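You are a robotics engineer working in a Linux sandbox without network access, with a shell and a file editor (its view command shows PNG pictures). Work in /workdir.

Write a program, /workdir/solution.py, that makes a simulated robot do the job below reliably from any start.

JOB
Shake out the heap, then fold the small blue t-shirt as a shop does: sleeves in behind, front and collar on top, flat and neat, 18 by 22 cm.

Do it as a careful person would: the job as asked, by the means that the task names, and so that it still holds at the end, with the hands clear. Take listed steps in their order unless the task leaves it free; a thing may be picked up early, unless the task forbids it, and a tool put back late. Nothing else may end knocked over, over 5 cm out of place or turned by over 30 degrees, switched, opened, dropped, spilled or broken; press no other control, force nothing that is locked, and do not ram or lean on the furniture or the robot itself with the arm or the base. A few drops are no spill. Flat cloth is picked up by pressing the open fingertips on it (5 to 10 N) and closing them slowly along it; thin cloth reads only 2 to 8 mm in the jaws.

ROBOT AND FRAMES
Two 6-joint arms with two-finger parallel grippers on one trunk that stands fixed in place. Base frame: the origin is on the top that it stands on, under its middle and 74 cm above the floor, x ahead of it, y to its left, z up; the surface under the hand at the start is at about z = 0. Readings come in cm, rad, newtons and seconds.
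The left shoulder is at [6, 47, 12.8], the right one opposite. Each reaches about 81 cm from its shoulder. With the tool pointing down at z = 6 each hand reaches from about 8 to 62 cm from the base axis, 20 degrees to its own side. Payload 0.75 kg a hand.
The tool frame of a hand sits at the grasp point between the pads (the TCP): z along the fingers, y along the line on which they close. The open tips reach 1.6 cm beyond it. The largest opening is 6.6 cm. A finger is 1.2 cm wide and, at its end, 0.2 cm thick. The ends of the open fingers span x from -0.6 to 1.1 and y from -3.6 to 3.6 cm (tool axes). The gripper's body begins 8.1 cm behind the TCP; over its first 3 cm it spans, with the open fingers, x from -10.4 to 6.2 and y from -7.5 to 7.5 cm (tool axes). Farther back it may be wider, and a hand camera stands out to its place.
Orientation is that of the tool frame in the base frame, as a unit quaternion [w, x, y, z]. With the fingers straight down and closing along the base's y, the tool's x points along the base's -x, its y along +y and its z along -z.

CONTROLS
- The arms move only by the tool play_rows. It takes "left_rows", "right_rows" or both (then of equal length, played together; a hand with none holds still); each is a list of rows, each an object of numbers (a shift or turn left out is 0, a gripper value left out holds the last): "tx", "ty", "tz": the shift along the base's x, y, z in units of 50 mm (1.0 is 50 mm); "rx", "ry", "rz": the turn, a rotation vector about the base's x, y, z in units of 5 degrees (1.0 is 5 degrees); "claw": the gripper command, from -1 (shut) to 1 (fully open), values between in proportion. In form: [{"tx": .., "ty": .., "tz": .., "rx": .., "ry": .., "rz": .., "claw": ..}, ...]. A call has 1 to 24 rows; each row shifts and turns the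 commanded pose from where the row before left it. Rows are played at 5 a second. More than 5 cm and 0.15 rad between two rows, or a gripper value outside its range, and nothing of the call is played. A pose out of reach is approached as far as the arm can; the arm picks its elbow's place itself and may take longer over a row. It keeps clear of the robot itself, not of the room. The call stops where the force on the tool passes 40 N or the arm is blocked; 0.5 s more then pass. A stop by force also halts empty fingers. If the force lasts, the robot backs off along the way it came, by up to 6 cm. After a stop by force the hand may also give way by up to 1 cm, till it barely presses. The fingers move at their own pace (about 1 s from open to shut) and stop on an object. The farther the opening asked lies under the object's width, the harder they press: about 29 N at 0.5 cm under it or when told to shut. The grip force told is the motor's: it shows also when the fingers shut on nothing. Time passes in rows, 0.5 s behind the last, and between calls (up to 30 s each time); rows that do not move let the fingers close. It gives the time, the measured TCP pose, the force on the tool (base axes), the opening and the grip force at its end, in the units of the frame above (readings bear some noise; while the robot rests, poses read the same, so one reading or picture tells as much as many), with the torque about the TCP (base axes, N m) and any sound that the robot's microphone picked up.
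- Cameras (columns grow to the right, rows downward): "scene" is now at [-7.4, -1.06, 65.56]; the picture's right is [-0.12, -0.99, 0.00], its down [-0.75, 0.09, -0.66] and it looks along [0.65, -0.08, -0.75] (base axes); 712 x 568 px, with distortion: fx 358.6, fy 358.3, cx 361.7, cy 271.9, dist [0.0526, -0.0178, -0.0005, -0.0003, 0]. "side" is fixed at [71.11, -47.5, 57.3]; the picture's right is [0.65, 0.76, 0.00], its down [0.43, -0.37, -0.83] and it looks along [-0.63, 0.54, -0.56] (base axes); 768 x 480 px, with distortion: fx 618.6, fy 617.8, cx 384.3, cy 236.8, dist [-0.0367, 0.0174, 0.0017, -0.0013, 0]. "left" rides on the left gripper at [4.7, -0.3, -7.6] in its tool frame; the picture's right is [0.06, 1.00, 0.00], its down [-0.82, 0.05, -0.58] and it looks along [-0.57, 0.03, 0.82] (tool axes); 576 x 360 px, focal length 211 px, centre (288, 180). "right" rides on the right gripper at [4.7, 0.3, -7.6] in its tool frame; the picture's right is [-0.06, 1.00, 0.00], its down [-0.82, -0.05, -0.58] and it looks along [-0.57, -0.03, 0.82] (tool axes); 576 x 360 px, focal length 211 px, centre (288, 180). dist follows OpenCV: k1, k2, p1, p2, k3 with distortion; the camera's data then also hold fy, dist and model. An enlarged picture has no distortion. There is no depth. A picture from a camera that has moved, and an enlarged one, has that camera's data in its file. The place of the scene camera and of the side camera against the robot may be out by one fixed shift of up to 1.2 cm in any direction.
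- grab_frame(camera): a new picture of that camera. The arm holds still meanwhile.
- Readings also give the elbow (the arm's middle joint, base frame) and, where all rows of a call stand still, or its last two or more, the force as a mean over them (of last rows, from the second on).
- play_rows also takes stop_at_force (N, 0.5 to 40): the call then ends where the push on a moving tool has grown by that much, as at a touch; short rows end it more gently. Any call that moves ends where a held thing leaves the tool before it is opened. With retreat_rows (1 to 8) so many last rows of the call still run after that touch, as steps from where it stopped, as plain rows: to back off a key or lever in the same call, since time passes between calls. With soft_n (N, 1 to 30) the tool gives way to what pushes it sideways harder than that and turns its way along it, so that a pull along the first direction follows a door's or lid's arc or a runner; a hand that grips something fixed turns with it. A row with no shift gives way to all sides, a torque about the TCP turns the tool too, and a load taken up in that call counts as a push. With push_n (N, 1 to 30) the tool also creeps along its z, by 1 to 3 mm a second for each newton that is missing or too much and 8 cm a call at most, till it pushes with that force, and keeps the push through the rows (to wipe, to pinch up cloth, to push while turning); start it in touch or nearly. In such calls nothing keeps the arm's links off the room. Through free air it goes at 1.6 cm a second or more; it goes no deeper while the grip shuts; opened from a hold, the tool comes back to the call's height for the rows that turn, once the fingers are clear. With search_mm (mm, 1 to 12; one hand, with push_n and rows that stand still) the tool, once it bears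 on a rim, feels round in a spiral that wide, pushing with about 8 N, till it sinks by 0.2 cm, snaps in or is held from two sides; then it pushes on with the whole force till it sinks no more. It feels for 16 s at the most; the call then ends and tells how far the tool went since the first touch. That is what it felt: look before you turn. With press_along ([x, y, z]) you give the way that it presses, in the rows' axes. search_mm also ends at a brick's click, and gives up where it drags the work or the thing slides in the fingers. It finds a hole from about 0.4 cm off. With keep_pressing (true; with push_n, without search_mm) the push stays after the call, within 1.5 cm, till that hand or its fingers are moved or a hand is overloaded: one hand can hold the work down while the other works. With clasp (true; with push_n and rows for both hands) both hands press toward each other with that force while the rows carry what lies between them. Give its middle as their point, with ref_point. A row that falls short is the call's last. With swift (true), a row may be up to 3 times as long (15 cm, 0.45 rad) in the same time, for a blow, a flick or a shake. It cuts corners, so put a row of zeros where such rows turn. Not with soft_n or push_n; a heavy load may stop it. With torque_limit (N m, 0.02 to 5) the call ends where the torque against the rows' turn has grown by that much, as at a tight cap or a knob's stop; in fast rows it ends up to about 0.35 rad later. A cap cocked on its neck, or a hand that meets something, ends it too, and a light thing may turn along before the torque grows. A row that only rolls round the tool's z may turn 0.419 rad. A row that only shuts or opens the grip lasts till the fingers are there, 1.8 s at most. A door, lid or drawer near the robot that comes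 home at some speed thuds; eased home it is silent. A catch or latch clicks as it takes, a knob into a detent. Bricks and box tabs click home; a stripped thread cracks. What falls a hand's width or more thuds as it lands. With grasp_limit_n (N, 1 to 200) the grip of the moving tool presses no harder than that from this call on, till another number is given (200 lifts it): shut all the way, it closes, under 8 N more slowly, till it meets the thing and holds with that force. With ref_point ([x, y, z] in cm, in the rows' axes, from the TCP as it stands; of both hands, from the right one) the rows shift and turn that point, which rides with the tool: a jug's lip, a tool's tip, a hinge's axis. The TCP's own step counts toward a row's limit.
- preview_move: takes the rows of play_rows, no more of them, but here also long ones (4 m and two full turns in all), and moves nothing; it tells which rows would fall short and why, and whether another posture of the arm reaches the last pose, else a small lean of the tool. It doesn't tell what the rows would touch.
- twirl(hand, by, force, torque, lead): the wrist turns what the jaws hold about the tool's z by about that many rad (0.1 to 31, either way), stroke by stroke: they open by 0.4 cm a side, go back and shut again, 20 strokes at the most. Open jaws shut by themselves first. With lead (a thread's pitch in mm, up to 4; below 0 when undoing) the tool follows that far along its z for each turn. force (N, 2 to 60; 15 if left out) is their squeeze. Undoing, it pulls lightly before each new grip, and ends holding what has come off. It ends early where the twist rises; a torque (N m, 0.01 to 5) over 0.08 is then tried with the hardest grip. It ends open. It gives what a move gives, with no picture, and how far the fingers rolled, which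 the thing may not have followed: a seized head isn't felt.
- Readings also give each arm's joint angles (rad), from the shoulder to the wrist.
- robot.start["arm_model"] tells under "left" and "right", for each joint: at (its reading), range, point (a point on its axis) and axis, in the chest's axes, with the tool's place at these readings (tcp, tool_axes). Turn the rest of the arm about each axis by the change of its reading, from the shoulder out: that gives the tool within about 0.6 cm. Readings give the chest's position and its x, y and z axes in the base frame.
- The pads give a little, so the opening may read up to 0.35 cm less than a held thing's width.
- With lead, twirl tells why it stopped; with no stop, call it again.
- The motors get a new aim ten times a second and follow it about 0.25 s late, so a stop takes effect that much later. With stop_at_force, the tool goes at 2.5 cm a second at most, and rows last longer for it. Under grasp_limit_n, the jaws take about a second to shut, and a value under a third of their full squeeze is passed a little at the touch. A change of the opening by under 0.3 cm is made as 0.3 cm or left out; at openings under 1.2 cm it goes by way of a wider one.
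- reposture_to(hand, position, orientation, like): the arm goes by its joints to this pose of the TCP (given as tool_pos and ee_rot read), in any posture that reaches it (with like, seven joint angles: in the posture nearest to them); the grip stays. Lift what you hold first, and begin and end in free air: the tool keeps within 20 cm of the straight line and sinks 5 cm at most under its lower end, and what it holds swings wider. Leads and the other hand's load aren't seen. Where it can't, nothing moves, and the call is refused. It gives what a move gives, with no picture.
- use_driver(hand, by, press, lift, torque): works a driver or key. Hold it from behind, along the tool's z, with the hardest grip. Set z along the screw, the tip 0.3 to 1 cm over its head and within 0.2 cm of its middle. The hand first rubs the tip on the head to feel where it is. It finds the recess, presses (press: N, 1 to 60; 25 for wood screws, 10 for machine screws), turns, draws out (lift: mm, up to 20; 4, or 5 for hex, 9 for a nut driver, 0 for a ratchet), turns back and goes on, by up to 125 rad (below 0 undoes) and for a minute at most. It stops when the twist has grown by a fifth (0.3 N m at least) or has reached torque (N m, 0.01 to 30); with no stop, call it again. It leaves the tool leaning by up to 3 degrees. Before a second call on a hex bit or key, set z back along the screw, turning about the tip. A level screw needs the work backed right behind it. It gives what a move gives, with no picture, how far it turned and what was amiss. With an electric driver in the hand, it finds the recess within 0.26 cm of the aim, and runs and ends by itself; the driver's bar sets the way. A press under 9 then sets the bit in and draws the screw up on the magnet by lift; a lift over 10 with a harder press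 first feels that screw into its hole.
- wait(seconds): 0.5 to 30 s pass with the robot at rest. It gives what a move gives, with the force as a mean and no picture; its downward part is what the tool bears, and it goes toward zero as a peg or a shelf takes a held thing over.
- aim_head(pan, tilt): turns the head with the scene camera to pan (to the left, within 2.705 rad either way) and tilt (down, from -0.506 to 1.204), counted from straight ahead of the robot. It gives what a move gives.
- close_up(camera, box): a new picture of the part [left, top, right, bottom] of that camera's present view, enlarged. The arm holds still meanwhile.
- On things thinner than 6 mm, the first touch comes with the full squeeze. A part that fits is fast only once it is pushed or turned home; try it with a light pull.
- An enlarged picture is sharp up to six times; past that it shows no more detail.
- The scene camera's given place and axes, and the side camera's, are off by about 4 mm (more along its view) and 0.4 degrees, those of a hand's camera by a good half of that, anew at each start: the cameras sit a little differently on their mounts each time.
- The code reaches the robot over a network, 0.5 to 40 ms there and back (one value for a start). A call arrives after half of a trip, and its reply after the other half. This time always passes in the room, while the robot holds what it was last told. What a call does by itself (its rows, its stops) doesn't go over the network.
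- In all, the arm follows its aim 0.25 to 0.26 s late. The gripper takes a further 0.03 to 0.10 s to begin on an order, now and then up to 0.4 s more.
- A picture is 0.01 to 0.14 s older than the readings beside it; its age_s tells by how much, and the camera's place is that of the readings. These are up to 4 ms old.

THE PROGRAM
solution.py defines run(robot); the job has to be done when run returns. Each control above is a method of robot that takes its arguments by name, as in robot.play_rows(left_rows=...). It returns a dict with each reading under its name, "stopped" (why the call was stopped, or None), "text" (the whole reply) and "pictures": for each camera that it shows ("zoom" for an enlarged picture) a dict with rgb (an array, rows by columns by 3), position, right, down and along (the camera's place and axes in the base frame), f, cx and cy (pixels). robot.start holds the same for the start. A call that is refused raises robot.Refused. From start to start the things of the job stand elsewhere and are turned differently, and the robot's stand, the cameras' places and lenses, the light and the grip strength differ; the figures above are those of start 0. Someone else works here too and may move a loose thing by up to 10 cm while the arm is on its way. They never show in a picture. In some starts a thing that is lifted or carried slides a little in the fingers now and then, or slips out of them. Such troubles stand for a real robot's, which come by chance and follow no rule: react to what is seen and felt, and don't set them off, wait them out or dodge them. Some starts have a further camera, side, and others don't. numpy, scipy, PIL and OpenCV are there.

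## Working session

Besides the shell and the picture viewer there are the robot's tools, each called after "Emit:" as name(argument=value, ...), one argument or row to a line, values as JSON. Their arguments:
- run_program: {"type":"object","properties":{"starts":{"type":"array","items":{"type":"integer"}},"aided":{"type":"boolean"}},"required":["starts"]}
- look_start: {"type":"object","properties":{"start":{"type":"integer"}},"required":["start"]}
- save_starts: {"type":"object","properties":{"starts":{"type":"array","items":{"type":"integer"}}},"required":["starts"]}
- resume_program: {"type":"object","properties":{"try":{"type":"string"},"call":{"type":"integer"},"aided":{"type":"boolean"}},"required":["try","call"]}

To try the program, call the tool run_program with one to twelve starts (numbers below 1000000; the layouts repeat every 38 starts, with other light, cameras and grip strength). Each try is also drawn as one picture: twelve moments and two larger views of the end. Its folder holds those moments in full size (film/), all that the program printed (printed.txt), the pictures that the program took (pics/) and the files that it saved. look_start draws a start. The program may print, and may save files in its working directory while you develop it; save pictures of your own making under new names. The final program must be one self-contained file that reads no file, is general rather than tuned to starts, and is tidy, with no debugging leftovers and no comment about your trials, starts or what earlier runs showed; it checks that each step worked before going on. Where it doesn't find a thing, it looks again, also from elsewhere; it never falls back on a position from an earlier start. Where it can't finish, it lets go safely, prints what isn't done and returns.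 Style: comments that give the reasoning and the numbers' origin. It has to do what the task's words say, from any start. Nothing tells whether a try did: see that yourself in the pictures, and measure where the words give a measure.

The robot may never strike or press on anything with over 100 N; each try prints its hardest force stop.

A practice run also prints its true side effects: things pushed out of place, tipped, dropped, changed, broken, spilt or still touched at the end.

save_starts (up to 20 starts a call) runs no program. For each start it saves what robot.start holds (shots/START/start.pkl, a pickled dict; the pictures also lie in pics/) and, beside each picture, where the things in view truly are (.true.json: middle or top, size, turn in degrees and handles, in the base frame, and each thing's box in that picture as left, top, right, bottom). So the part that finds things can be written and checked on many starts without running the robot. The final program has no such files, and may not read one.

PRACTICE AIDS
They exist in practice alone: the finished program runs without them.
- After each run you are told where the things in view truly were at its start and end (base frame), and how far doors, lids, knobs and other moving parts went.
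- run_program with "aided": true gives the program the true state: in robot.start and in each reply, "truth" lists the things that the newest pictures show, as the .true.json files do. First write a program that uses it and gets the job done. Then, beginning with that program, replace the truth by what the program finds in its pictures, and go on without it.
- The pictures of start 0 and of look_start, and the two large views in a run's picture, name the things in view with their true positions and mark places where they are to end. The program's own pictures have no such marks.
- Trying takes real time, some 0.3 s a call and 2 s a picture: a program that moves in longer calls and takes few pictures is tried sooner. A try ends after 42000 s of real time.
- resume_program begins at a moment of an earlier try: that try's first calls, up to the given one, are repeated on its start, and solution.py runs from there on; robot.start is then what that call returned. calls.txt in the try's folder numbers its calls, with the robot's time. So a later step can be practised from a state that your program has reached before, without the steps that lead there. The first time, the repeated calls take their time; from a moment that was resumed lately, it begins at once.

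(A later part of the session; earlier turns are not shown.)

```bash
cd /workdir && sed -n 420,800p src/main.py
```

```text
        colour = sample(shot, rays).astype(float)
        unknown = ndimage.binary_dilation((colour.max(-1) == 0) | covers(see(shot).cloth, rays), np.ones((3, 21)))
        slope = ndimage.gaussian_filter1d(np.log(colour + 10), 1.2, axis=1, order=1)
        step = (np.maximum(-slope[..., 0], 1.5 * (slope[..., 2] - slope[..., 0])) > 0.04) & ~unknown
        hits = rays[np.arange(len(rays)), np.minimum(step.argmax(1) + 1, rays.shape[1] - 1)][step.any(1)]
        self.bias = np.zeros(3)
        self.edges, normals = [(flat(0.0), 85.0)], flat(np.radians(np.arange(-100, 100, 0.5)))
        left = hits
        while len(left) >= 10:
            offsets = normals @ left.T
            near = abs(offsets[:, :, None] - offsets[:, None, :]) < 0.4
            which, through = np.unravel_index(np.argmax(near.sum(-1) * (offsets > 25)), offsets.shape)
            on_line = near[which, through]
            if on_line.sum() < 10:
                break
            distance = offsets[which][on_line].mean()
            if (hits @ normals[which] > distance + 1.5).sum() < on_line.sum():
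                self.edges.append((normals[which], distance))
            left = left[abs(offsets[which] - distance) > 1]

    def margin(self, points):
        return np.min([distance - (points - self.bias) @ normal for normal, distance in self.edges], 0)


Corner = namedtuple("Corner", "point inward sharp")


def corners(mask):
    """The outline's convex corners. sharp is 0 on a straight edge and 0.25 at a right angle."""
    soft = cv2.GaussianBlur(mask.astype(np.float32), (0, 0), 1.4 / CELL)
    slope = np.stack([*np.gradient(soft), np.zeros_like(soft)], -1)
    lines = cv2.findContours(mask.astype(np.uint8), cv2.RETR_EXTERNAL, cv2.CHAIN_APPROX_NONE)[0]
    if not lines:
        return []
    columns, rows = max(lines, key=len)[:, 0].T
    sharp = ndimage.gaussian_filter1d(0.53 - soft[rows, columns].astype(float), 1, mode="wrap")
    peaks = (sharp == ndimage.maximum_filter1d(sharp, int(6 / CELL), mode="wrap")) & (sharp > 0.05)
    return [Corner(GRID[r, c], unit(slope[r, c]), s) for r, c, s in zip(rows[peaks], columns[peaks], sharp[peaks])]


def outermost(mask, near, direction, radius):
    points = GRID[mask]
    points = points[norm(points - level(near, 0)) < radius]
    if not len(points):
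        raise Mishap("the cloth is not where it was expected")
    return points[np.argmax(points @ direction)]


def misfit(mask, start, end):
    """How badly the line from start to end fits the outline, with the cloth on its left (0: well, 2: not at all)."""
    along = start + np.linspace(0.15, 0.95, 25)[:, None, None] * (end - start)
    aside = np.array([1.0, 1.6, 2.2])[:, None] * np.cross(UP, unit(end - start))
    return 1 - covers(mask, along + aside).mean() + covers(mask, along - aside).mean()


def hems(mask):
    """Frames of the outline's stretches that look like the hem, each with its two corners (left first)."""
    found = []
    tips = [c.point for c in corners(mask) if c.sharp > 0.1]
    for left in tips:
        for right in tips:
            span = norm(left - right)
            if not BODY - 7 < span < BODY + 2:
                continue
            frame = Frame((left + right) / 2, wrap(bearing(left - right) - np.pi / 2))
            seams = 11 * flat(frame.angle + np.radians(np.arange(-21, 22, 3)))
            flaws = (misfit(mask, left, right) + min(misfit(mask, left + seam, left) for seam in seams)
                     + min(misfit(mask, right, right + seam) for seam in seams))
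            if flaws < (0.2 if abs(frame.u[0]) > 0.5 else 0.05):
                found.append((flaws + 0.02 * abs(span - BODY), frame, (left, right)))
    return [f[1:] for f in sorted(found, key=lambda f: f[0])]


def edge_line(shot, frame, side, first, last):
    """(w at u = 0, slope) of the cloth's edge on one side, from the stretch of it that is in plain view."""
    us, ws = np.arange(-4, LENGTH + 4, CELL), side * np.arange(-26, 26, CELL)
    points = frame.at(*mesh(us, ws), NAP[2])
    colours = sample(shot, points)
    cloth, bare = ndimage.binary_opening(is_blue(colours), iterations=2), is_bare(colours)
    index = len(ws) - 1 - cloth[:, ::-1].argmax(1)
    beyond = np.minimum(index[:, None] + np.arange(3, 6), len(ws) - 1)
    good = cloth.any(1) & np.take_along_axis(bare, beyond, 1).all(1) & (us > first) & (us < last)
    if good.sum() < 3 / CELL:
        return None
    us, ws = us[good], ws[index[good]] + side * CELL / 2
    weights = np.ones(len(us))
    for _ in range(5):
        middle = np.average(us, weights=weights), np.average(ws, weights=weights)
        slope = (weights * (us - middle[0]) * (ws - middle[1])).sum() / ((weights * (us - middle[0])**2).sum() + 100)
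        line = np.array([middle[1] - slope * middle[0], slope])
        weights = 1 / (1 + ((ws - line[0] - slope * us) / 0.5)**2)
    return line


# ---------------------------------------------------------------- the job

TOP = 47.0
PARK = {h: np.array([27.0, 35.0 * SIDE[h], 19.0]) for h in HANDS}
Hang = namedtuple("Hang", "sag length aside fish")
Held = namedtuple("Held", "point offset")
SHUT = dict.fromkeys(HANDS, 0.0)


class Hold:
    """The hands that hold the shirt, and how they stand to the line between them."""

    def __init__(self, rig, angle):
        self.hands = [h for h in HANDS if rig.holds(h)]
        if not self.hands:
            raise Mishap("the shirt is not in the fingers")
        left, right = rig.tip(self.hands[0]), rig.tip(self.hands[-1])
        self.span, self.height = norm(left - right), (left[2] + right[2]) / 2
        self.frame = Frame((left + right) / 2, wrap(bearing(left - right) - np.pi / 2) if self.span else angle)
        self.yaws = {h: split(h, rig.tip(h), rig.turn(h))[2] - self.frame.angle for h in self.hands}

    def at(self, frame, u, z):
        return {h: frame.at(u, SIDE[h] * max(self.span / 2, 5), z) for h in self.hands}

    def path(self, start, end, heights):
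        """Places for the hands while the held line slides and turns from one frame to the other."""
        steps = [self.at(Frame(start.origin * (1 - t) + end.origin * t, start.angle * (1 - t) + end.angle * t), 0, heights(t))
                 for t in np.linspace(0, 1, 9)[1:]]
        return {h: [step[h] for step in steps] for h in self.hands}

    def turns(self, frame, u, z, lean):
        tips, wishes = self.at(frame, u, z), {}
        for h, tip in tips.items():
            yaw = heading(h, tip) + np.clip(self.yaws[h] + frame.angle - heading(h, tip), -1.7, 1.7)
            wishes[h] = spin(-lean * frame.w) @ join(yaw * UP)
        return plan_carry(tips, wishes)


class Job:
    def __init__(self, robot):
        self.rig = Rig(robot)
        self.shot = self.view = self.table = self.place = None
        self.released, self.errors = [], []
        self.flings = self.mishaps = self.folds = 0

    # -- looking

    def park(self, hands=HANDS, onward=None):
        """Draw the fingers back along their own line, and take the hands out of the picture."""
        rig = self.rig
        for _ in range(2):
            first, back = {}, {}
            for h in hands:
                for share in (1, 0.5, 0):
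                    first[h] = rig.tip(h) + share * (onward or {}).get(h, 0)
                    back[h] = first[h] - 4 * rig.turn(h)[:, 2] * [share, share, 1]
                    if gap(spheres(h, back[h], rig.turn(h)), FIXTURES) > 1.2:
                        break
            if rig.move(*[Leg(1.5, first)] * bool(onward), Leg(2.0, back), Leg(FAST, {h: level(back[h], max(back[h][2], 10)) for h in hands}),
                        Leg(FREE, {h: PARK[h] for h in hands}, {h: join(heading(h, PARK[h]) * UP) for h in hands})):
                break
            onward = None

    def look(self):
        if self.errors:
            self.rig.bias = self.table.bias = np.median(self.errors, 0)
            self.choose_place()
        for pan, tilt in ((None, None), (0.5, 1.0), (-0.5, 1.0), (0, 1.2)):
            if pan is not None:
                self.rig.head(pan, tilt)
            self.shot = self.rig.picture()
            self.view = see(self.shot)
            if pan is not None:
                self.rig.head(0, 0.85)
            if area(self.view.cloth) > 100:
                LOG("look area", area(self.view.cloth), "fish", area(self.view.fish))  #DEV
                return self.view.cloth
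        raise Mishap("the shirt is not in sight")

    def survey(self):
        """Find the table's edges and the best place on it for the spread shirt."""
        self.park()
        self.rig.head(0, 0.85)
        self.table = Table(self.rig.picture())
        self.choose_place()
        LOG("table", [(round(float(np.degrees(bearing(n))), 1), round(float(d), 1)) for n, d in self.table.edges])  #DEV

    def choose_place(self):
        places = np.stack(mesh(np.arange(5.5, 16, 0.5), np.arange(-7, 8), [0]), -1).reshape(-1, 3)
        cost = 0.6 * np.maximum(13 - places[:, 0], 0)**2 + 16 * np.maximum(10.5 - places[:, 0], 0)
        for side in (1, -1):
            for u, w, hand in ((1.5, 15, -1), (32, 23, 1), (32, -4, 1), (40, 7.5, 1)):
                cost += np.maximum(norm((places + [u, side * w, 0] - SHOULDER[HAND[side * hand]])[:, :2]) - 59, 0)**2 / 20
            for u, w, weight in ((32, 23, 1), (LENGTH, 8, 6)):
                cost += weight * np.maximum(1.5 - self.table.margin(places + [u, side * w, 0]), 0)**2
        self.place = Frame(places[np.argmin(cost)], 0)
        LOG("place", self.place.origin, cost.min(), "bias", self.rig.bias)  #DEV

    # -- pinching and letting go

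    def realign(self, hand, grip, learn):
        """The shift after which the hand's own camera sees the same outline round the grip as the head did."""
        view = see(self.rig.picture(hand), grip.point * [1, 1, 0] + NAP + np.stack(mesh(*[np.arange(-40, 41) * CELL] * 2, [0]), -1)[:, :, 0])
        near = np.stack(mesh(*[np.arange(-25, 26) * CELL] * 2, [0]), -1)[:, :, 0]
        pattern = (2.0 * covers(self.view.cloth, grip.point + near) - 1) * np.exp(-(norm(near) / 3.5)**2)
        seen = view.cloth.astype(np.float32) - view.bare
        score = cv2.matchTemplate(seen, pattern.astype(np.float32), cv2.TM_CCORR)
        score /= cv2.matchTemplate(abs(seen), abs(pattern).astype(np.float32), cv2.TM_CCORR) + 50
        shifts = near[10:-10, 10:-10]
        best = np.unravel_index(np.argmax(score - 0.012 * norm(shifts)**2), score.shape)
        LOG("realign", hand, grip.point, shifts[best], float(score[best]))  #DEV
        if learn and score[best] > 0.8:
            self.errors.append(self.rig.bias + shifts[best])
        return shifts[best]

    def nearest_tip(self, hand, grip):
        """The most pointed free end that the hand's own camera sees near the grip."""
        view = see(self.rig.picture(hand))
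        tips = [c for c in corners(largest(ndimage.binary_opening(~view.bare, iterations=2) & (norm(GRID - grip.point) < 16)))
                if norm(c.point - grip.point) < 8 and covers(view.cloth, c.point + c.inward) and self.table.margin(c.point) > 0]
        if not tips:
            return grip
        best = max(tips, key=lambda c: 30 * c.sharp - norm(c.point + 2.0 * c.inward - grip.point))
        LOG("tip", hand, grip.point, "->", best.point, best.sharp)  #DEV
        return tip_grip(best, 2.0, grip.opening)

    def pinch(self, grips, heap=False):
        """Pinch the cloth with each hand of grips; what each holds, or None if one stays empty."""
        rig, hover = self.rig, 8.0 if heap else 4.0
        cost, turns = rig.plan(grips)
        LOG("pinch", {h: np.round(g.point[:2], 1).tolist() for h, g in grips.items()}, "cost", cost)  #DEV
        if turns is None:
            raise Mishap("the cloth is out of reach")
        LOG("  turns", {h: np.degrees(split(h, grips[h].point, turns[h])).round().tolist() for h in grips})  #DEV
        aims, shifts, empty = dict(grips), dict.fromkeys(grips, np.zeros(3)), list(grips)
        at = lambda z: {h: spot_of(aims[h], turns[h]) + z * UP for h in empty}
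        rise = [Leg(2.5, {h: rig.tip(h) + 7 * UP - 2 * rig.turn(h)[:, 2] for h in grips})] * any(rig.tip(h)[2] < 12 for h in grips)
        rig.move(*rise, Leg(FREE, at(hover + 6), turns, {h: g.opening for h, g in grips.items()}), Leg(3.0, at(hover)))
        if any(norm(rig.tip(h) - aim) > 4 for h, aim in at(hover).items()):
            raise Mishap("a hand did not get to the cloth")
        near = np.any([norm(GRID - g.point) < 12 for g in grips.values()], 0)
        if area(near & is_blue(sample(rig.picture(), GRID + NAP)) & ndimage.binary_erosion(self.view.bare, iterations=7)) > 8:
            raise Mishap("the shirt was moved")
        if heap:
            better = {h: self.nearest_tip(h, g) for h, g in grips.items()}
            grips = better if rig.plan(better)[1] else grips
        for attempt, tilt in enumerate((0, 0.12, -0.1)):
            for h in empty:
                grip = grips[h]
                if not heap:
                    shifts[h] = self.realign(h, grip, learn=not attempt)
                aims[h] = grip._replace(point=grip.point + shifts[h] + 0.7 * attempt * grip.inward, finger=grip.finger + 0.3 * attempt * unit(grip.finger))
            swivel = heap and not attempt or any(gap(spheres(h, aim, turns[h]), FIXTURES) < 0.5 for h, aim in at(0).items())
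            if swivel:
                better = rig.plan({h: aims[h] for h in empty})[1]
                LOG("replan", better is not None)  #DEV
                if better is None:
                    raise Mishap("the cloth is out of reach")
                turns.update(better)
            tilted = {h: spin(np.copysign(1, turns[h][:, 1] @ aims[h].finger) * tilt * np.cross(turns[h][:, 1], UP)) @ turns[h] for h in empty}
            rig.move(*[Leg(FREE, at(hover), turns)] * swivel, Leg(2.5, at(2.6), tilted), Leg(1.0, at(0.7)))
            rig.press_and_shut(empty, 4 + 3 * attempt)
            empty = [h for h in empty if not rig.holds(h)]
            if not empty:
                return {h: Held(rig.tip(h) + finger_of(aims[h], turns[h]) - shifts[h], shifts[h] + rig.tip(h)[2] * UP) for h in grips}
            LOG("EMPTY", empty)  #DEV
            rig.move(Leg(3.0, {h: rig.tip(h) + 7 * UP for h in empty}, None, {h: min(grips[h].opening + 0.6 * (attempt + 1), 6.6) for h in empty}),
                     Leg(3.0, {h: rig.tip(h) + 5 * UP for h in empty}))
        return None

    def let_go(self, onward=None):
        rig, place = self.rig, self.place
        for _ in range(3):
            if any(rig.holds(h) and rig.tip(h)[2] > 12 for h in HANDS):
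                LOG("ALOFT")  #DEV
                hold, onward = Hold(rig, place.angle), None
                self.park_idle(hold)
                rig.move(Leg(FAST, hold.at(place, 16, TOP), hold.turns(place, 16, TOP, 0.7), SHUT),
                         Leg(FAST, hold.at(place, 8, 5), hold.turns(place, 8, 5, 0.4)))
        self.released = [level(rig.tip(h), 0) for h in HANDS]
        rig.release(HANDS, 2.0 if onward else 3.0)
        if any(norm(rig.tip(h) - PARK[h]) > 4 for h in HANDS):
            self.park(HANDS, onward)

    def park_idle(self, hold):
        idle = [h for h in HANDS if h not in hold.hands]
        self.rig.release(idle)
        if any(norm(self.rig.tip(h) - PARK[h]) > 4 for h in idle):
            self.park(idle)
        return idle

    # -- shaking out

    def hanging(self, hold):
        """How the cloth hangs: the sag of its upper edge, its lowest end's depth and place, the print's area."""
        middle = np.mean([self.rig.tip(h) for h in hold.hands], 0)
        drops, ws = np.arange(-2, middle[2] + 2, CELL), np.arange(-30, 30, CELL)
        view = see(self.rig.picture(), middle + ws[:, None] * self.place.w - drops[:, None, None] * UP)
        centre, rows = view.cloth[:, abs(ws) < 2].any(1), np.flatnonzero(view.cloth.any(1))
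        if not centre.any():
            return Hang(0.0, LENGTH, 0.0, 0.0)
        return Hang(drops[centre.argmax()], drops[rows[-1]], ws[view.cloth[rows[-1]]].mean(), area(view.fish))

    def room(self, aside):
        """How far ahead of the shirt's place the table goes on."""
        us = np.arange(15, 42.0)
        inside = np.minimum(*[self.table.margin(self.place.at(us, aside + w)) for w in (8, -8)]) > 2.5
        return us[inside].max(initial=15)

    def hang_up(self, by_hem, shake):
        """Lift the shirt by what the hands hold, shake it if asked, and pull it taut."""
        rig, place = self.rig, self.place
        hold = Hold(rig, place.angle)
        idle = self.park_idle(hold)
        u, top = min(20 if by_hem else 28, self.room(0) - 3), TOP + 6 * len(idle)
        path = hold.path(hold.frame, Frame(place.at(u, 0), place.angle), lambda t: hold.height + (top - hold.height) * t**0.7)
        legs = [Leg(6, path, hold.turns(place, u, top, 0.7), SHUT)]
        if shake:
            legs += [Leg(14, hold.at(place, u + ahead, top + z)) for ahead, z in ((4, -7), (-2, 2), (4, -7), (0, 0))]
        rig.move(*legs)
        for tries in (2, 1, 0):
            if not all(rig.holds(h) for h in hold.hands):
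                LOG("SLIP")  #DEV
                return self.hang_up(by_hem, False)
            if tries == 2:
                rig.wait(1.0)
            hang = self.hanging(hold)
            span = norm(rig.tip(hold.hands[0]) - rig.tip(hold.hands[-1]))
            LOG("hang span", span, "sag", hang.sag, "length", hang.length, "aside", hang.aside, "fish", hang.fish)  #DEV
            taut = min(np.hypot(span, 2.3 * max(hang.sag, 0)), 44)
            if by_hem:
                taut = BODY - 1.5 if hang.sag > 1.5 and tries == 2 else 0
            if idle or not tries or taut < span + 1.2:
                break
            hold.span = taut + 0.5
            rig.move(Leg(3, hold.at(place, u, top), hold.turns(place, u, top, 0.7)))
        return hold, hang

    def lay_out(self, hold, hang):
        """Draw the hanging cloth out over the table toward the robot, and keep hold of it."""
        rig, place = self.rig, self.place
        high = float(np.clip(hang.length, 18, TOP + 2)) + 3
        run = min(high + 3, self.room(hang.aside))
        low = max(high - 0.92 * run, 2.0)
        rig.move(Leg(FAST, hold.at(place, run, high), hold.turns(place, run, high, 0.6)),
                 Leg(5.5, hold.at(place, 2, low), hold.turns(place, 2, low, 0.4)))

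    def regrasp(self, mask, age):
        """Keep one grip, and take the end that lies farthest from it with the other hand."""
        rig = self.rig
        options = []
        for corner in corners(mask):
            ahead = self.place.of(corner.point)[0]
            if ahead > 11 and self.table.margin(corner.point + corner.inward) > 0:
                for hand in [h for h in HANDS if not rig.holds(h)] or HANDS:
                    apart = norm(corner.point - level(rig.tip(HAND[-SIDE[hand]]), 0))
                    stale = 30 * (age[hand] >= 2) + 25 * max(rig.now[hand + "_gripper_width"] - 0.5, 0)
                    options.append((ahead + 0.6 * apart + 30 * min(corner.sharp, 0.25) + stale, hand, tip_grip(corner, 1.7, 4.4)))
        options = [(worth - 3 * rig.plan({h: g})[0], h, g) for worth, h, g in sorted(options, key=lambda o: -o[0])[:5]]
        LOG("regrasp", [(round(float(w), 1), h, g.point[:2].round().tolist()) for w, h, g in options])  #DEV
        if not options:
            raise Mishap("the shirt shows no free end")
        _, hand, grip = max(options, key=lambda o: o[0])
        rig.release([hand])
        self.pinch({hand: grip})
        return {h: 0 if h == hand else age[h] + 1 for h in HANDS}

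    def fling(self, hold):
        """Swing the shirt out by its hem and draw it back, so that it settles flat, the collar first."""
        rig, place = self.rig, self.place
        hold.span += 0.5
        self.flings, self.mishaps = self.flings + 1, 0
        end = hold.turns(place, 2, 1.3, V.get("lean", 0.6))
        rig.move(Leg(13, hold.at(place, 45, TOP), hold.turns(place, 45, TOP, 0.7)), Leg(9, hold.at(place, 33, 36)),
                 Leg(6, hold.at(place, 13, 12.5), end), Leg(4, hold.at(place, 2, 1.3)))
        self.let_go(dict.fromkeys(HANDS, -3 * place.u) if V.get("sweep") else None)

    def turn_round(self, hold):
        """The back faces the robot: lay the hem down a quarter turned, and take it up with the hands swapped."""
        LOG("TURN")  #DEV
        rig = self.rig
        far = self.table.margin(np.zeros(3)) - 4
        hold.span = min(hold.span, far - 11)
        x = min(28.0, far - hold.span / 2)
        side = max((1, -1), key=lambda s: self.table.margin(np.array([x + hold.span / 2, 20.0 * s, 0])))
        frame = Frame((x, -5.0 * side), side * np.pi / 2)
        path = hold.path(Hold(rig, 0).frame, Frame(frame.at(22, 0), frame.angle), lambda t: TOP - 12 * t * t)
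```

```bash
cd /workdir && sed -n 800,1250p src/main.py; cat src/variants.py; cat build.py
```

```text
        path = hold.path(Hold(rig, 0).frame, Frame(frame.at(22, 0), frame.angle), lambda t: TOP - 12 * t * t)
        end = hold.at(frame, 0, 1.3)
        rig.move(Leg(FAST, path, hold.turns(frame, 22, TOP - 12, 0.3)),
                 Leg(FAST, {h: [hold.at(frame, 9, 8)[h], end[h]] for h in HANDS}, hold.turns(frame, 0, 1.3, 0.3)))
        self.let_go()
        mask = self.look()
        zoom(self)  #DEV
        ends = [outermost(mask, end[h], SIDE[h] * frame.w - frame.u, 6) for h in HANDS]
        return self.hem_grips(frame, ends, swap=True)

    def hem_grips(self, frame, ends, swap):
        grips = {}
        for side, end in zip((1, -1), ends):
            hand, out = HAND[-side if swap else side], side * frame.w
            later = wrap(self.place.angle - frame.angle - np.pi * swap) + heading(hand, end) + 1.2 * SIDE[hand]
            grips[hand] = edge_grip(end - 1.2 * out, frame.u, V.get("hem", 2.2), frame.u - 0.5 * out, later)
        return grips

    def choose_hem(self, mask):
        for frame, ends in hems(mask):
            if min(self.table.margin(np.array(ends))) < 0.5:
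                continue
            for swap in (True, False) if area(self.view.fish) > 8 else (False, True):
                grips = self.hem_grips(frame, ends, swap)
                if abs(wrap(self.place.angle - frame.angle - np.pi * swap)) < 1.9 and self.rig.plan(grips)[1]:
                    return grips
        return None

    def choose_tips(self, mask):
        tips = [c for c in corners(mask) if self.table.margin(c.point + 2 * c.inward) > 1]
        worth = [40 * min(c.sharp, 0.27) + 0.5 * min([25] + [norm(c.point - p) for p in self.released]) for c in tips]
        pairs = sorted(((worth[i] + worth[j] + min(norm(a.point - b.point), 34), i, j) for i, a in enumerate(tips)
                        for j, b in enumerate(tips) if norm(a.point - b.point) > 13 and bearing(a.point - b.point) > 0), reverse=True)
        best = (-np.inf, None)
        for value, i, j in pairs[:12]:
            if value > best[0]:
                for a, b in ((i, j), (j, i))[:1 + (abs(unit(tips[i].point - tips[j].point)[1]) < 0.3)]:
                    grips = {"left": tip_grip(tips[a], 2.0, 5.0), "right": tip_grip(tips[b], 2.0, 5.0)}
                    best = max(best, (value - 3 * self.rig.plan(grips)[0], grips), key=lambda b: b[0])
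        if best[1] is None:
            singles = [(w - 3 * self.rig.plan({h: tip_grip(c, 2.0, 5.0)})[0], {h: tip_grip(c, 2.0, 5.0)}) for w, c in zip(worth, tips) for h in HANDS]
            best = max([best] + singles, key=lambda b: b[0])
        if best[1] is None:
            raise Mishap("no end of the shirt is in reach")
        return best[1]

    def shake_out(self, mask, frame):
        """Work from any two ends toward the hem's corners, and lay the shirt face down by these."""
        hem, age = self.choose_hem(mask), dict.fromkeys(HANDS, 0)
        if hem is None and frame:
            ends = [outermost(mask, frame.at(0, side * BODY / 2), side * frame.w - frame.u, 6) for side in (1, -1)]
            hem = self.hem_grips(frame, ends, swap=False)
        if hem is None:
            LOG("== tips")  #DEV
            self.pinch(self.choose_tips(mask), heap=True)
        for step in range(9):
            if self.rig.now["t"] > V.get("tmax", 600): return  #DEV
            if hem:
                LOG("== hem")  #DEV
                self.rig.release(HANDS)
                self.pinch(hem)
                age = dict.fromkeys(HANDS, 0)
            hold, hang = self.hang_up(bool(hem), shake=bool(hem) or step == 0)
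            if hem and hold.span > BODY - 7 and hang.length > LENGTH - 8.5:
                if hang.fish > 8:
                    return self.fling(hold)
                hem = self.turn_round(hold)
                continue
            self.lay_out(hold, hang)
            mask = self.look()
            zoom(self)  #DEV
            hem = self.choose_hem(mask)
            if hem is None:
                age = self.regrasp(mask, age)

    # -- folding

    def squared(self, frame, sides):
        """The frame laid along the cloth's edges on these sides, from its hem, midway between its edges."""
        points = GRID[self.view.cloth]
        for _ in range(2):
            us, ws = frame.of(points)
            hem = np.percentile(us, 1)
            frame = Frame(frame.at(hem, np.median(ws[us < hem + 20])), frame.angle)
            lines = {s: edge_line(self.shot, frame, s, 3, last) for s, last in sides.items()}
            if any(line is None for line in lines.values()):
                raise Mishap("the shirt's edges are hidden")
            frame = Frame(frame.origin, frame.angle + np.mean([line[1] for line in lines.values()]))
        us, ws = frame.of(points)
        low = (us > 4) & (us < 20)
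        left, right = (edge_line(self.shot, frame, s, 3, 21) for s in (1, -1))
        if left is None or right is None:
            raise Mishap("the shirt's edges are hidden")
        left, right = left @ [1, 12], right @ [1, 12]
        hem = np.median([us[abs(ws - w) < 0.5].min(initial=9) for w in np.linspace(right + 2, left - 2, 9)])
        return Frame(frame.at(hem, (left + right) / 2), frame.angle), left - right, us.max() - hem

    def depth(self, frame):
        """How far from the hem the folded sides are borne by the table."""
        us = np.arange(10, 60, 0.2)
        return us[np.minimum(*[self.table.margin(frame.at(us, w)) for w in (8, -8)]) > 0].max(initial=10)

    def spread(self, mask):
        """(the frame of a shirt whose lower body lies flat at its place, or None; whether all of it is fit to fold)."""
        try:
            frame, width, length = self.squared(self.place, {1: 21, -1: 21})
        except Mishap:
            return None, False
        us, ws = mesh(np.arange(2, 39, 0.5), np.arange(-14, 14.1, 0.5))
        body = covers(mask, frame.at(us, ws)) | (self.table.margin(frame.at(us, ws)) < 1)
        low, high = body[us < 20].mean(), body[(us > 20) & (us < 40.5 - 0.5 * abs(ws))].mean()
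        sleeves = [(side * frame.of(GRID[mask])[1]).max() for side in (1, -1)]
        LOG("spread?", frame.origin, np.degrees(frame.angle), "width", width, "length", length, "low", low, "high", high, "sleeves", np.array(sleeves))  #DEV
        if not (BODY - 3.5 < width < BODY + 2 and low > 0.97 and length > min(33, self.depth(frame) - 2)):
            return None, False
        there = abs(frame.angle - self.place.angle) < 0.25 and norm(frame.origin - self.place.origin) < 6
        whole = length > min(LENGTH - 3.5, self.depth(frame) - 1) and high > 0.95
        for side, reach in zip((1, -1), sleeves):
            whole &= reach > width / 2 + 1.2 or self.flings > 2 or self.table.margin(frame.at(30, side * 19)) < 1
        return frame, there and whole and area(self.view.fish) < 5 and self.mishaps < 2

    def fold_side(self, frame, side, first):
        """Fold one side with its sleeve onto the back."""
        rig, mask = self.rig, self.view.cloth
        O = V.get("sides", [{}, {}])[side < 0]  #DEV
        frame, width, length = self.squared(frame, {1: 21, -1: 21} if first else {-side: 36})
        other = edge_line(self.shot, frame, -side, 1, 21 if first else 36)
        out, near, far = side * frame.w, HAND[-side], HAND[side]
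        wide = np.array([WIDE - 1.4, 0.055])
        goal = wide / 2 if first else wide + side * other
        seam = edge_line(self.shot, frame, side, 1, 12)
        corner = outermost(mask, frame.at(0, side * width / 2), out - frame.u, 6)
        on_table = mask & (self.table.margin(GRID) > 0.8)
        cuff = outermost(on_table, frame.at(min(32, self.depth(frame)), side * (width / 2 + 4)), out + 0.15 * frame.u, 9)
        sleeve = side * frame.of(cuff)[1] > width / 2 + 3
        for up in (2.0, 3.0, 4.0, 5.0, 6.0):
            u = frame.of(corner)[0] + up
            edge = corner + up * frame.u if seam is None else frame.at(u, seam @ [1, u])
            grips = {near: edge_grip(edge, -out, O.get("d", 2.0), 0.3 * frame.u - out),
                     far: edge_grip(cuff - 0.5 * frame.u, -out, O.get("d", 2.0) + 0.7 * sleeve, -out)}
            if rig.plan(grips)[1]:
                break
        held = self.pinch(grips)
        if not held:
            raise Mishap("the side was not caught")
        arcs, wishes = {}, {}
        for h, height, onward in ((near, O.get("z", 1.8), 0.0), (far, 2.4, 0.9)):
            u, w = frame.of(held[h].point)
            end = frame.at(u + onward, side * (2 * goal @ [1, u] - side * w + 0.9), height) + held[h].offset
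            arcs[h] = arch(rig.tip(h), end, 0.38)
            wishes[h] = spin(side * O.get("lean", 0.5) * (h == near) * frame.u) @ join(split(h, rig.tip(h), rig.turn(h)) * UP)
        ends = {h: arcs[h][-1] for h in HANDS}
        rig.move(Leg(3.0, {near: arcs[near] + 1.8 * UP, far: arcs[far] + 0.8 * UP}, plan_carry(ends, wishes), SHUT))
        if not all(rig.holds(h) for h in HANDS):
            raise Mishap("the side slipped out of the fingers")
        for _ in range(2):
            us, ws = frame.of(GRID[see(rig.picture()).cloth])
            spare = (side * ws - goal[0] - goal[1] * us)[us > min(30, self.depth(frame) - 5)].max(initial=0) - 0.2
            LOG("fold", "goal", goal, "spare", spare)  #DEV
            ends[far] = level(rig.tip(far) - out * np.clip(1.8 * spare, 0, 4.5), ends[far][2])
            rig.move(Leg(1.5, ends))
            if spare < 1:
                break
        self.let_go({near: -3 * out} if O.get("sweep") else None)
        self.look()
        frame, width, length = self.squared(frame, {side: 36} if first else {1: 36, -1: 36})
        LOG("side done: width", width, "length", length, "lines", edge_line(self.shot, frame, 1, 1, 36), edge_line(self.shot, frame, -1, 1, 36))  #DEV
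        return frame

    def haul_in(self, frame, width, travel):
        """Draw shoulders that hang over the table's edge onto the table; the slack lies in a pleat."""
        rig, u = self.rig, min(self.depth(frame) - 3.2, max(1.5 * travel + 4, 16))
        grips = {h: Grip(frame.at(u, SIDE[h] * (width / 2 - 1.3)), frame.angle, -SIDE[h] * frame.w, 3.8, np.zeros(3), 0.0) for h in HANDS}
        if not self.pinch(grips):
            raise Mishap("the sides were not caught")
        rig.move(Leg(3.0, {h: arch(rig.tip(h), rig.tip(h) - travel * frame.u + 2.5 * UP, 0.2) for h in HANDS}, None, SHUT))
        self.let_go()
        self.look()
        zoom(self)  #DEV

    def fold_across(self, frame):
        """Carry the shoulders over onto the hem, which turns the front and the collar up."""
        rig = self.rig
        frame, width, length = self.squared(frame, {1: 36, -1: 36})
        slack, overhang = 0, LENGTH - self.depth(frame)
        if overhang > 1:
            self.haul_in(frame, width, overhang + 1.5)
            length = frame.of(GRID[self.view.cloth])[0].max()
            slack = LENGTH - 0.5 - length
        mask, grips = self.view.cloth, {}
        for h in HANDS:
            out = SIDE[h] * frame.w
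            corner = outermost(mask, frame.at(length - 3, SIDE[h] * width / 2), frame.u + 1.4 * out, 7) - 1.2 * out
            corner -= max(-self.table.margin(corner), 0) * frame.u
            grips[h] = edge_grip(corner, -frame.u, V.get("deep", 3.4), -frame.u - 0.5 * out)
        held = self.pinch(grips)
        if not held:
            raise Mishap("the shoulders were not caught")
        ahead = frame.origin @ frame.u
        pull = slack + np.clip(min(14.5 - ahead, self.depth(frame) - 21.5), 0, 9)
        line = np.mean([frame.of(held[h].point)[0] for h in HANDS])
        travel = 2 * (LONG + 2.9 - (length - line))
        starts, arcs = {}, {}
        for h in HANDS:
            u, w = frame.of(held[h].point)
            starts[h] = rig.tip(h) + pull * frame.u + (1.5 + 0.15 * slack) * UP
            end = frame.at(u - travel + pull, w + 0.6 * SIDE[h], V.get("drop", 2.0)) + held[h].offset
            arcs[h] = arch(starts[h], end, V.get("over", 0.7) / 2)
        LOG("across: length", length, "line", line, "travel", travel, "pull", pull, "hem", frame.origin)  #DEV
        wishes = {h: spin(-V.get("endlean", 0.5) * frame.w) @ rig.turn(h) for h in HANDS}
        rig.move(Leg(3.0, starts, None, SHUT), Leg(3.5, arcs, plan_carry({h: arcs[h][-1] for h in HANDS}, wishes)))
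        rig.picture()  #DEV
        if not all(rig.holds(h) for h in HANDS):
            raise Mishap("a shoulder slipped out of the fingers")
        self.let_go()
        return frame

    def outline(self, frame):
        """(the frame at the middle of the smallest rectangle round the package, its width, its length, the view)."""
        self.look()
        view = see(self.shot, GRID + 1.5 * UP)
        frames = [Frame(frame.origin, frame.angle + a) for a in np.radians(np.arange(-20, 21, 2))]
        frame, box = min(((f, np.percentile(f.of(GRID[view.cloth]), [0.5, 99.5], axis=1)) for f in frames), key=lambda b: np.ptp(b[1], axis=0).prod())
        length, width = np.ptp(box, axis=0) / 0.99
        return Frame(frame.at(*box.mean(0)), frame.angle), width, length, view

    def pat(self, frame):
        """Press the package flat with the open fingertips."""
        rig = self.rig
        frame, width, length, _ = self.outline(frame)
        LOG("BEFORE", width, length)  #DEV
        if "side" in self.rig.robot.start["pictures"]: self.rig.robot.grab_frame(camera="side")  #DEV
        zoom(self)  #DEV
        for hands, back, aside in ((["right"], 6, 0), (HANDS, 4.5, 6), (HANDS, 13, 6)):
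            grips = {h: Grip(frame.at(length / 2 - back, SIDE[h] * aside), frame.angle, frame.u, 5.0, np.zeros(3), 0.0) for h in hands}
            turns = rig.plan(grips)[1]
            if turns:
                at = lambda z: {h: level(g.point, z) for h, g in grips.items()}
                if rig.move(Leg(FREE, at(8), turns, dict.fromkeys(hands, 5.0)), Leg(2.5, at(1.8))):
                    rig.play({h: [{"tz": 0}] * 6 for h in hands}, push_n=8, press_along=[0, 0, -1])
                rig.move(Leg(3, {h: rig.tip(h) + 8 * UP for h in hands}))
                rig.picture(); LOG("PATTED")  #DEV
        self.park()

    def flaws(self, frame):
        frame, width, length, view = self.outline(frame)
        LOG("RESULT", width, length, "fill", area(view.cloth) / width / length, "fish", area(view.fish), "post", norm(GRID[view.cloth]).min())  #DEV
        if "side" in self.rig.robot.start["pictures"]: self.rig.robot.grab_frame(camera="side")  #DEV
        zoom(self)  #DEV
        ease = 1 + 0.3 * self.folds
        self.folds, self.flings = self.folds + 1, 0
        checks = {f"it measures {width:.1f} by {length:.1f} cm": max(abs(width - WIDE), abs(length - LONG)) < 1.5 * ease,
                  "its outline is not square": area(view.cloth) / width / length > 1 - 0.08 * ease,
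                  "its front is not on top": area(view.fish) > 15,
                  "it touches the post": norm(GRID[view.cloth]).min() > 5.5}
        return [flaw for flaw, passed in checks.items() if not passed]

    def do(self):
        """Work till the shirt is folded or the time is up; what is still amiss."""
        self.survey()
        flaws = ["it is not shaken out"]
        for _ in range(V.get("rounds", 40)):
            try:
                mask = self.look()
            except Mishap as mishap:
                return [str(mishap)]
            try:
                zoom(self)  #DEV
                frame, ready = self.spread(mask)
                if self.rig.now["t"] > V.get("tmax", 600) + 40 * ready:
                    break
                flaws = ["it is not folded"]
                if not ready:
                    self.shake_out(mask, frame)
                    self.let_go()
                    continue
                LOG("== fold")  #DEV
                frame = self.fold_side(frame, 1, True)
                zoom(self)  #DEV
                frame = self.fold_side(frame, -1, False)
                zoom(self)  #DEV
                frame = self.fold_across(frame)
                self.pat(frame)
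                flaws = self.flaws(frame)
                LOG("FLAWS", flaws)  #DEV
                if not flaws or self.rig.now["t"] > V.get("redo", 450):
                    break
            except Mishap as mishap:
                LOG("MISHAP", mishap)  #DEV
                self.mishaps += 1
                self.let_go()
        return flaws


def zoom(job):  #DEV
    uv = project(job.shot, GRID[job.view.cloth]); lo, hi = uv.min(0) - 15, uv.max(0) + 15  #DEV
    job.rig.robot.close_up(camera="scene", box=[float(max(lo[0], 0)), float(max(lo[1], 0)), float(min(hi[0], 711)), float(min(hi[1], 567))]); job.rig.n += 1  #DEV
def run(robot):
    exec(VARIANTS, globals(), {"robot": robot})  #DEV
    job = Job(robot)
    try:  #DEV
        job.do()
    except Exception:  #DEV
        import traceback; LOG(traceback.format_exc())  #DEV
rng = np.random.default_rng(int(np.asarray(robot.start["pictures"]["scene"]["rgb"], np.int64).sum()) % 100000)
pick = lambda *a, rng=rng: a[int(rng.integers(len(a)))]
V.update(lean=0.65, hem=2.0, sweep=pick(0, 1), sides=[dict(d=2.0, lean=0.6, sweep=1)] * 2,
         deep=3.0, over=0.5, endlean=0.7, tmax=260, redo=190, rounds=20)
LOG("V", V)
"""build.py [final]: src/main.py (+ src/variants.py) -> solution.py"""
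import sys
s=open('/workdir/src/main.py').read()
if len(sys.argv)>1:
    s=''.join(l for l in s.splitlines(True) if not l.rstrip().endswith('#DEV'))
else:
    s+='\nVARIANTS = '+repr(open('/workdir/src/variants.py').read())+'\n'
open('/workdir/solution.py','w').write(s)
```

```bash
cd /workdir && for s in 308 321 333; do echo == $s; grep -a 'table\|spread?\|fold goal\|side done\|across\|RESULT\|BEFORE\|MISHAP\|realign' runs/016_start$s/log.txt | tail -32 | cut -c1-170; done; cat steps.py
```

```text
== 308
side done: width 23.46 length 44.0 lines [11.65, 0.0] [-11.41, -0.03]
realign left [6.59, -13.78, 0.0] [0.2, 0.2, 0.0] 0.91
realign right [40.34, -18.83, 0.0] [0.6, 0.6, 0.0] 0.91
fold goal [4.96, 0.05] spare 0.69
side done: width 16.66 length 43.65 lines [7.74, 0.04] [-7.98, -0.03]
realign left [46.63, 6.26, 0.0] [0.0, -0.2, 0.0] 0.93
realign right [43.18, -10.35, 0.0] [0.2, 0.0, 0.0] 0.91
across: length 43.65 line 38.1 travel 38.7 pull 9.0 hem [4.78, 1.05, 0.0]
BEFORE 19.63 22.33
RESULT 19.92 22.73 fill 0.92 fish 37.84 post 7.47
spread? [9.03, 0.96, 0.0] -4.24 width 19.44 length 23.31 low 0.68 high 0.08 sleeves [10.27, 10.67]
realign left [31.69, 14.82, 0.0] [0.0, -0.4, 0.0] 0.92
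realign right [36.71, -13.38, 0.0] [0.6, 0.6, 0.0] 0.93
realign left [26.14, 13.73, 0.0] [0.2, 0.2, 0.0] 0.93
realign right [35.52, -15.77, 0.0] [0.0, 0.2, 0.0] 0.89
realign left [38.48, 13.45, 0.0] [-0.4, -0.4, 0.0] 0.93
realign right [14.0, -6.8, 0.0] [0.6, 0.0, 0.0] 0.92
realign left [41.0, -8.2, 0.0] [0.0, 0.4, 0.0] 0.88
spread? [4.98, 1.0, 0.0] -4.27 width 31.82 length 44.58 low 1.0 high 1.0 sleeves [20.27, 20.18]
realign right [8.84, 16.08, 0.0] [-0.2, -0.2, 0.0] 0.9
realign left [43.65, 17.69, 0.0] [-0.6, -0.8, 0.0] 0.93
fold goal [8.3, 0.03] spare -0.2
side done: width 25.04 length 43.43 lines [12.39, 0.0] [-12.36, -0.03]
realign left [4.99, -14.76, 0.0] [-0.2, 0.2, 0.0] 0.9
realign right [39.35, -20.15, 0.0] [0.4, 0.6, 0.0] 0.92
fold goal [4.2, 0.05] spare 0.15
side done: width 15.35 length 43.67 lines [6.92, 0.05] [-7.14, -0.04]
realign left [46.13, 3.95, 0.0] [0.2, 0.0, 0.0] 0.92
realign right [42.49, -11.48, 0.0] [0.2, 0.4, 0.0] 0.91
across: length 43.67 line 38.71 travel 39.88 pull 9.0 hem [3.94, 2.97, 0.0]
BEFORE 17.21 22.33
RESULT 17.39 22.8 fill 0.95 fish 34.88 post 6.0
== 321
table [(0.0, 85.0), (0.0, 50.9)]
spread? [23.66, -13.0, 0.0] 4.43 width 14.9 length 18.67 low 0.51 high 0.63 sleeves [11.04, 11.04]
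realign left [39.43, 7.39, 0.0] [-0.8, -1.0, 0.0] 0.92
realign left [35.51, 11.1, 0.0] [-0.6, 0.2, 0.0] 0.93
realign right [35.15, -20.36, 0.0] [0.0, 0.4, 0.0] 0.87
realign left [38.66, 7.86, 0.0] [-0.8, -0.4, 0.0] 0.89
spread? [9.03, 14.66, 0.0] -28.86 width 24.5 length 42.38 low 0.85 high 1.0 sleeves [24.78, 21.02]
realign left [27.13, 3.53, 0.0] [0.6, -0.6, 0.0] 0.92
realign right [39.9, -5.81, 0.0] [-0.6, 0.6, 0.0] 0.93
realign right [34.15, -11.82, 0.0] [0.4, 0.4, 0.0] 0.9
realign left [33.05, 15.99, 0.0] [-0.2, 0.2, 0.0] 0.9
realign right [14.2, -5.2, 0.0] [-0.8, 0.6, 0.0] 0.9
realign left [40.8, -6.8, 0.0] [0.2, -0.2, 0.0] 0.93
spread? [5.32, 2.51, 0.0] -4.08 width 31.83 length 43.3 low 1.0 high 1.0 sleeves [19.66, 19.29]
realign right [9.37, 17.77, 0.0] [-0.6, 1.0, 0.0] 0.86
realign left [41.65, 18.89, 0.0] [0.4, -0.6, 0.0] 0.93
fold goal [8.3, 0.03] spare -0.2
side done: width 23.62 length 43.16 lines [11.84, -0.0] [-10.47, -0.14]
realign left [6.18, -11.51, 0.0] [-0.4, 0.0, 0.0] 0.92
realign right [39.55, -17.42, 0.0] [-0.2, 0.4, 0.0] 0.92
fold goal [4.76, 0.06] spare 0.36
side done: width 17.09 length 43.3 lines [8.39, 0.01] [-8.16, -0.02]
realign left [46.54, 4.94, 0.0] [0.2, -0.4, 0.0] 0.93
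realign right [43.08, -9.28, 0.0] [0.2, 0.2, 0.0] 0.91
across: length 43.3 line 38.34 travel 39.87 pull 9.0 hem [4.54, 3.77, 0.0]
BEFORE 18.81 22.51
RESULT 18.96 22.24 fill 0.93 fish 32.8 post 8.21
== 333
table [(0.0, 85.0), (0.0, 50.6)]
spread? [18.34, -19.35, 0.0] -6.31 width 17.86 length 16.92 low 0.48 high 0.32 sleeves [11.79, 10.12]
realign left [38.65, 5.15, 0.0] [-1.0, -1.0, 0.0] 0.93
realign left [38.57, 10.22, 0.0] [0.0, 0.8, 0.0] 0.92
realign right [32.44, -21.95, 0.0] [0.8, 0.2, 0.0] 0.92
realign left [37.98, 6.7, 0.0] [0.0, 0.2, 0.0] 0.88
spread? [4.72, 0.58, 0.0] -4.91 width 30.41 length 45.02 low 1.0 high 1.0 sleeves [24.79, 20.08]
realign right [8.56, 14.65, 0.0] [1.4, 0.6, 0.0] 0.92
realign left [39.84, 21.7, 0.0] [0.2, 0.0, 0.0] 0.92
fold goal [8.3, 0.03] spare -0.2
side done: width 23.54 length 44.19 lines [11.83, -0.0] [-10.84, -0.07]
realign left [6.39, -13.59, 0.0] [-1.4, -0.8, 0.0] 0.83
realign right [39.59, -21.2, 0.0] [0.2, 0.0, 0.0] 0.93
fold goal [4.77, 0.06] spare 0.94
side done: width 17.71 length 44.14 lines [8.52, 0.03] [-8.5, -0.03]
realign left [47.16, 3.52, 0.0] [0.4, -0.4, 0.0] 0.82
realign right [43.25, -12.5, 0.0] [0.4, -0.2, 0.0] 0.92
across: length 44.14 line 38.69 travel 38.89 pull 9.0 hem [4.75, 0.37, 0.0]
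BEFORE 20.57 21.03
RESULT 20.9 21.39 fill 0.91 fish 32.72 post 8.92
spread? [10.47, 0.66, 0.0] -12.01 width 19.83 length 22.37 low 0.7 high 0.05 sleeves [10.48, 11.1]
realign right [18.71, -2.2, 0.0] [2.0, 0.4, 0.0] 0.91
realign left [34.31, 1.82, 0.0] [0.2, 0.2, 0.0] 0.93
realign left [16.93, 0.49, 0.0] [0.4, -0.4, 0.0] 0.94
realign right [34.7, -7.27, 0.0] [0.6, 0.0, 0.0] 0.9
realign right [30.38, -12.07, 0.0] [0.4, -0.2, 0.0] 0.94
realign left [26.31, 1.6, 0.0] [0.0, -0.2, 0.0] 0.92
realign left [38.11, 6.34, 0.0] [0.0, 0.0, 0.0] 0.94
spread? [9.75, -4.12, 0.0] -8.74 width 37.38 length 11.97 low 0.47 high 0.0 sleeves [23.85, 20.52]
"""steps.py PRE start:n ...: top views from the n-th '== fold' (spread, side 1, side 2, [haul], before pat)"""
import sys,re,numpy as np,cv2
from tools import *
from PIL import Image
pre=sys.argv[1]; rows=[]
for a in sys.argv[2:]:
    s,n=(a.split(':')+['0'])[:2]; run=f'runs/{pre}_start{s}'; L=open(run+'/log.txt').read().split('\n')
    i=[k for k,l in enumerate(L) if l.startswith('== fold')][int(n)]
    k=sum(' pic scene' in x for x in L[:i]); f=[p for p in pics(run,'scene') if not p.endswith('000_scene.png')]
    first=f[k-1].split('/')[-1][:3]
    z=[p for p in pics(run,'zoom') if p.split('/')[-1][:3]>=first][:5]
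    ims=[tv(load(p),0,58,-27,27,0.14,0.5,5) for p in z]
    for im,p in zip(ims,z): cv2.putText(im,s+' '+p.split('/')[-1][:3],(250,18),0,0.6,(255,255,0),2)
    rows.append(np.hstack(ims+[ims[0]*0]*(5-len(ims))))
Image.fromarray(np.vstack(rows)).save('v/steps.png')
```

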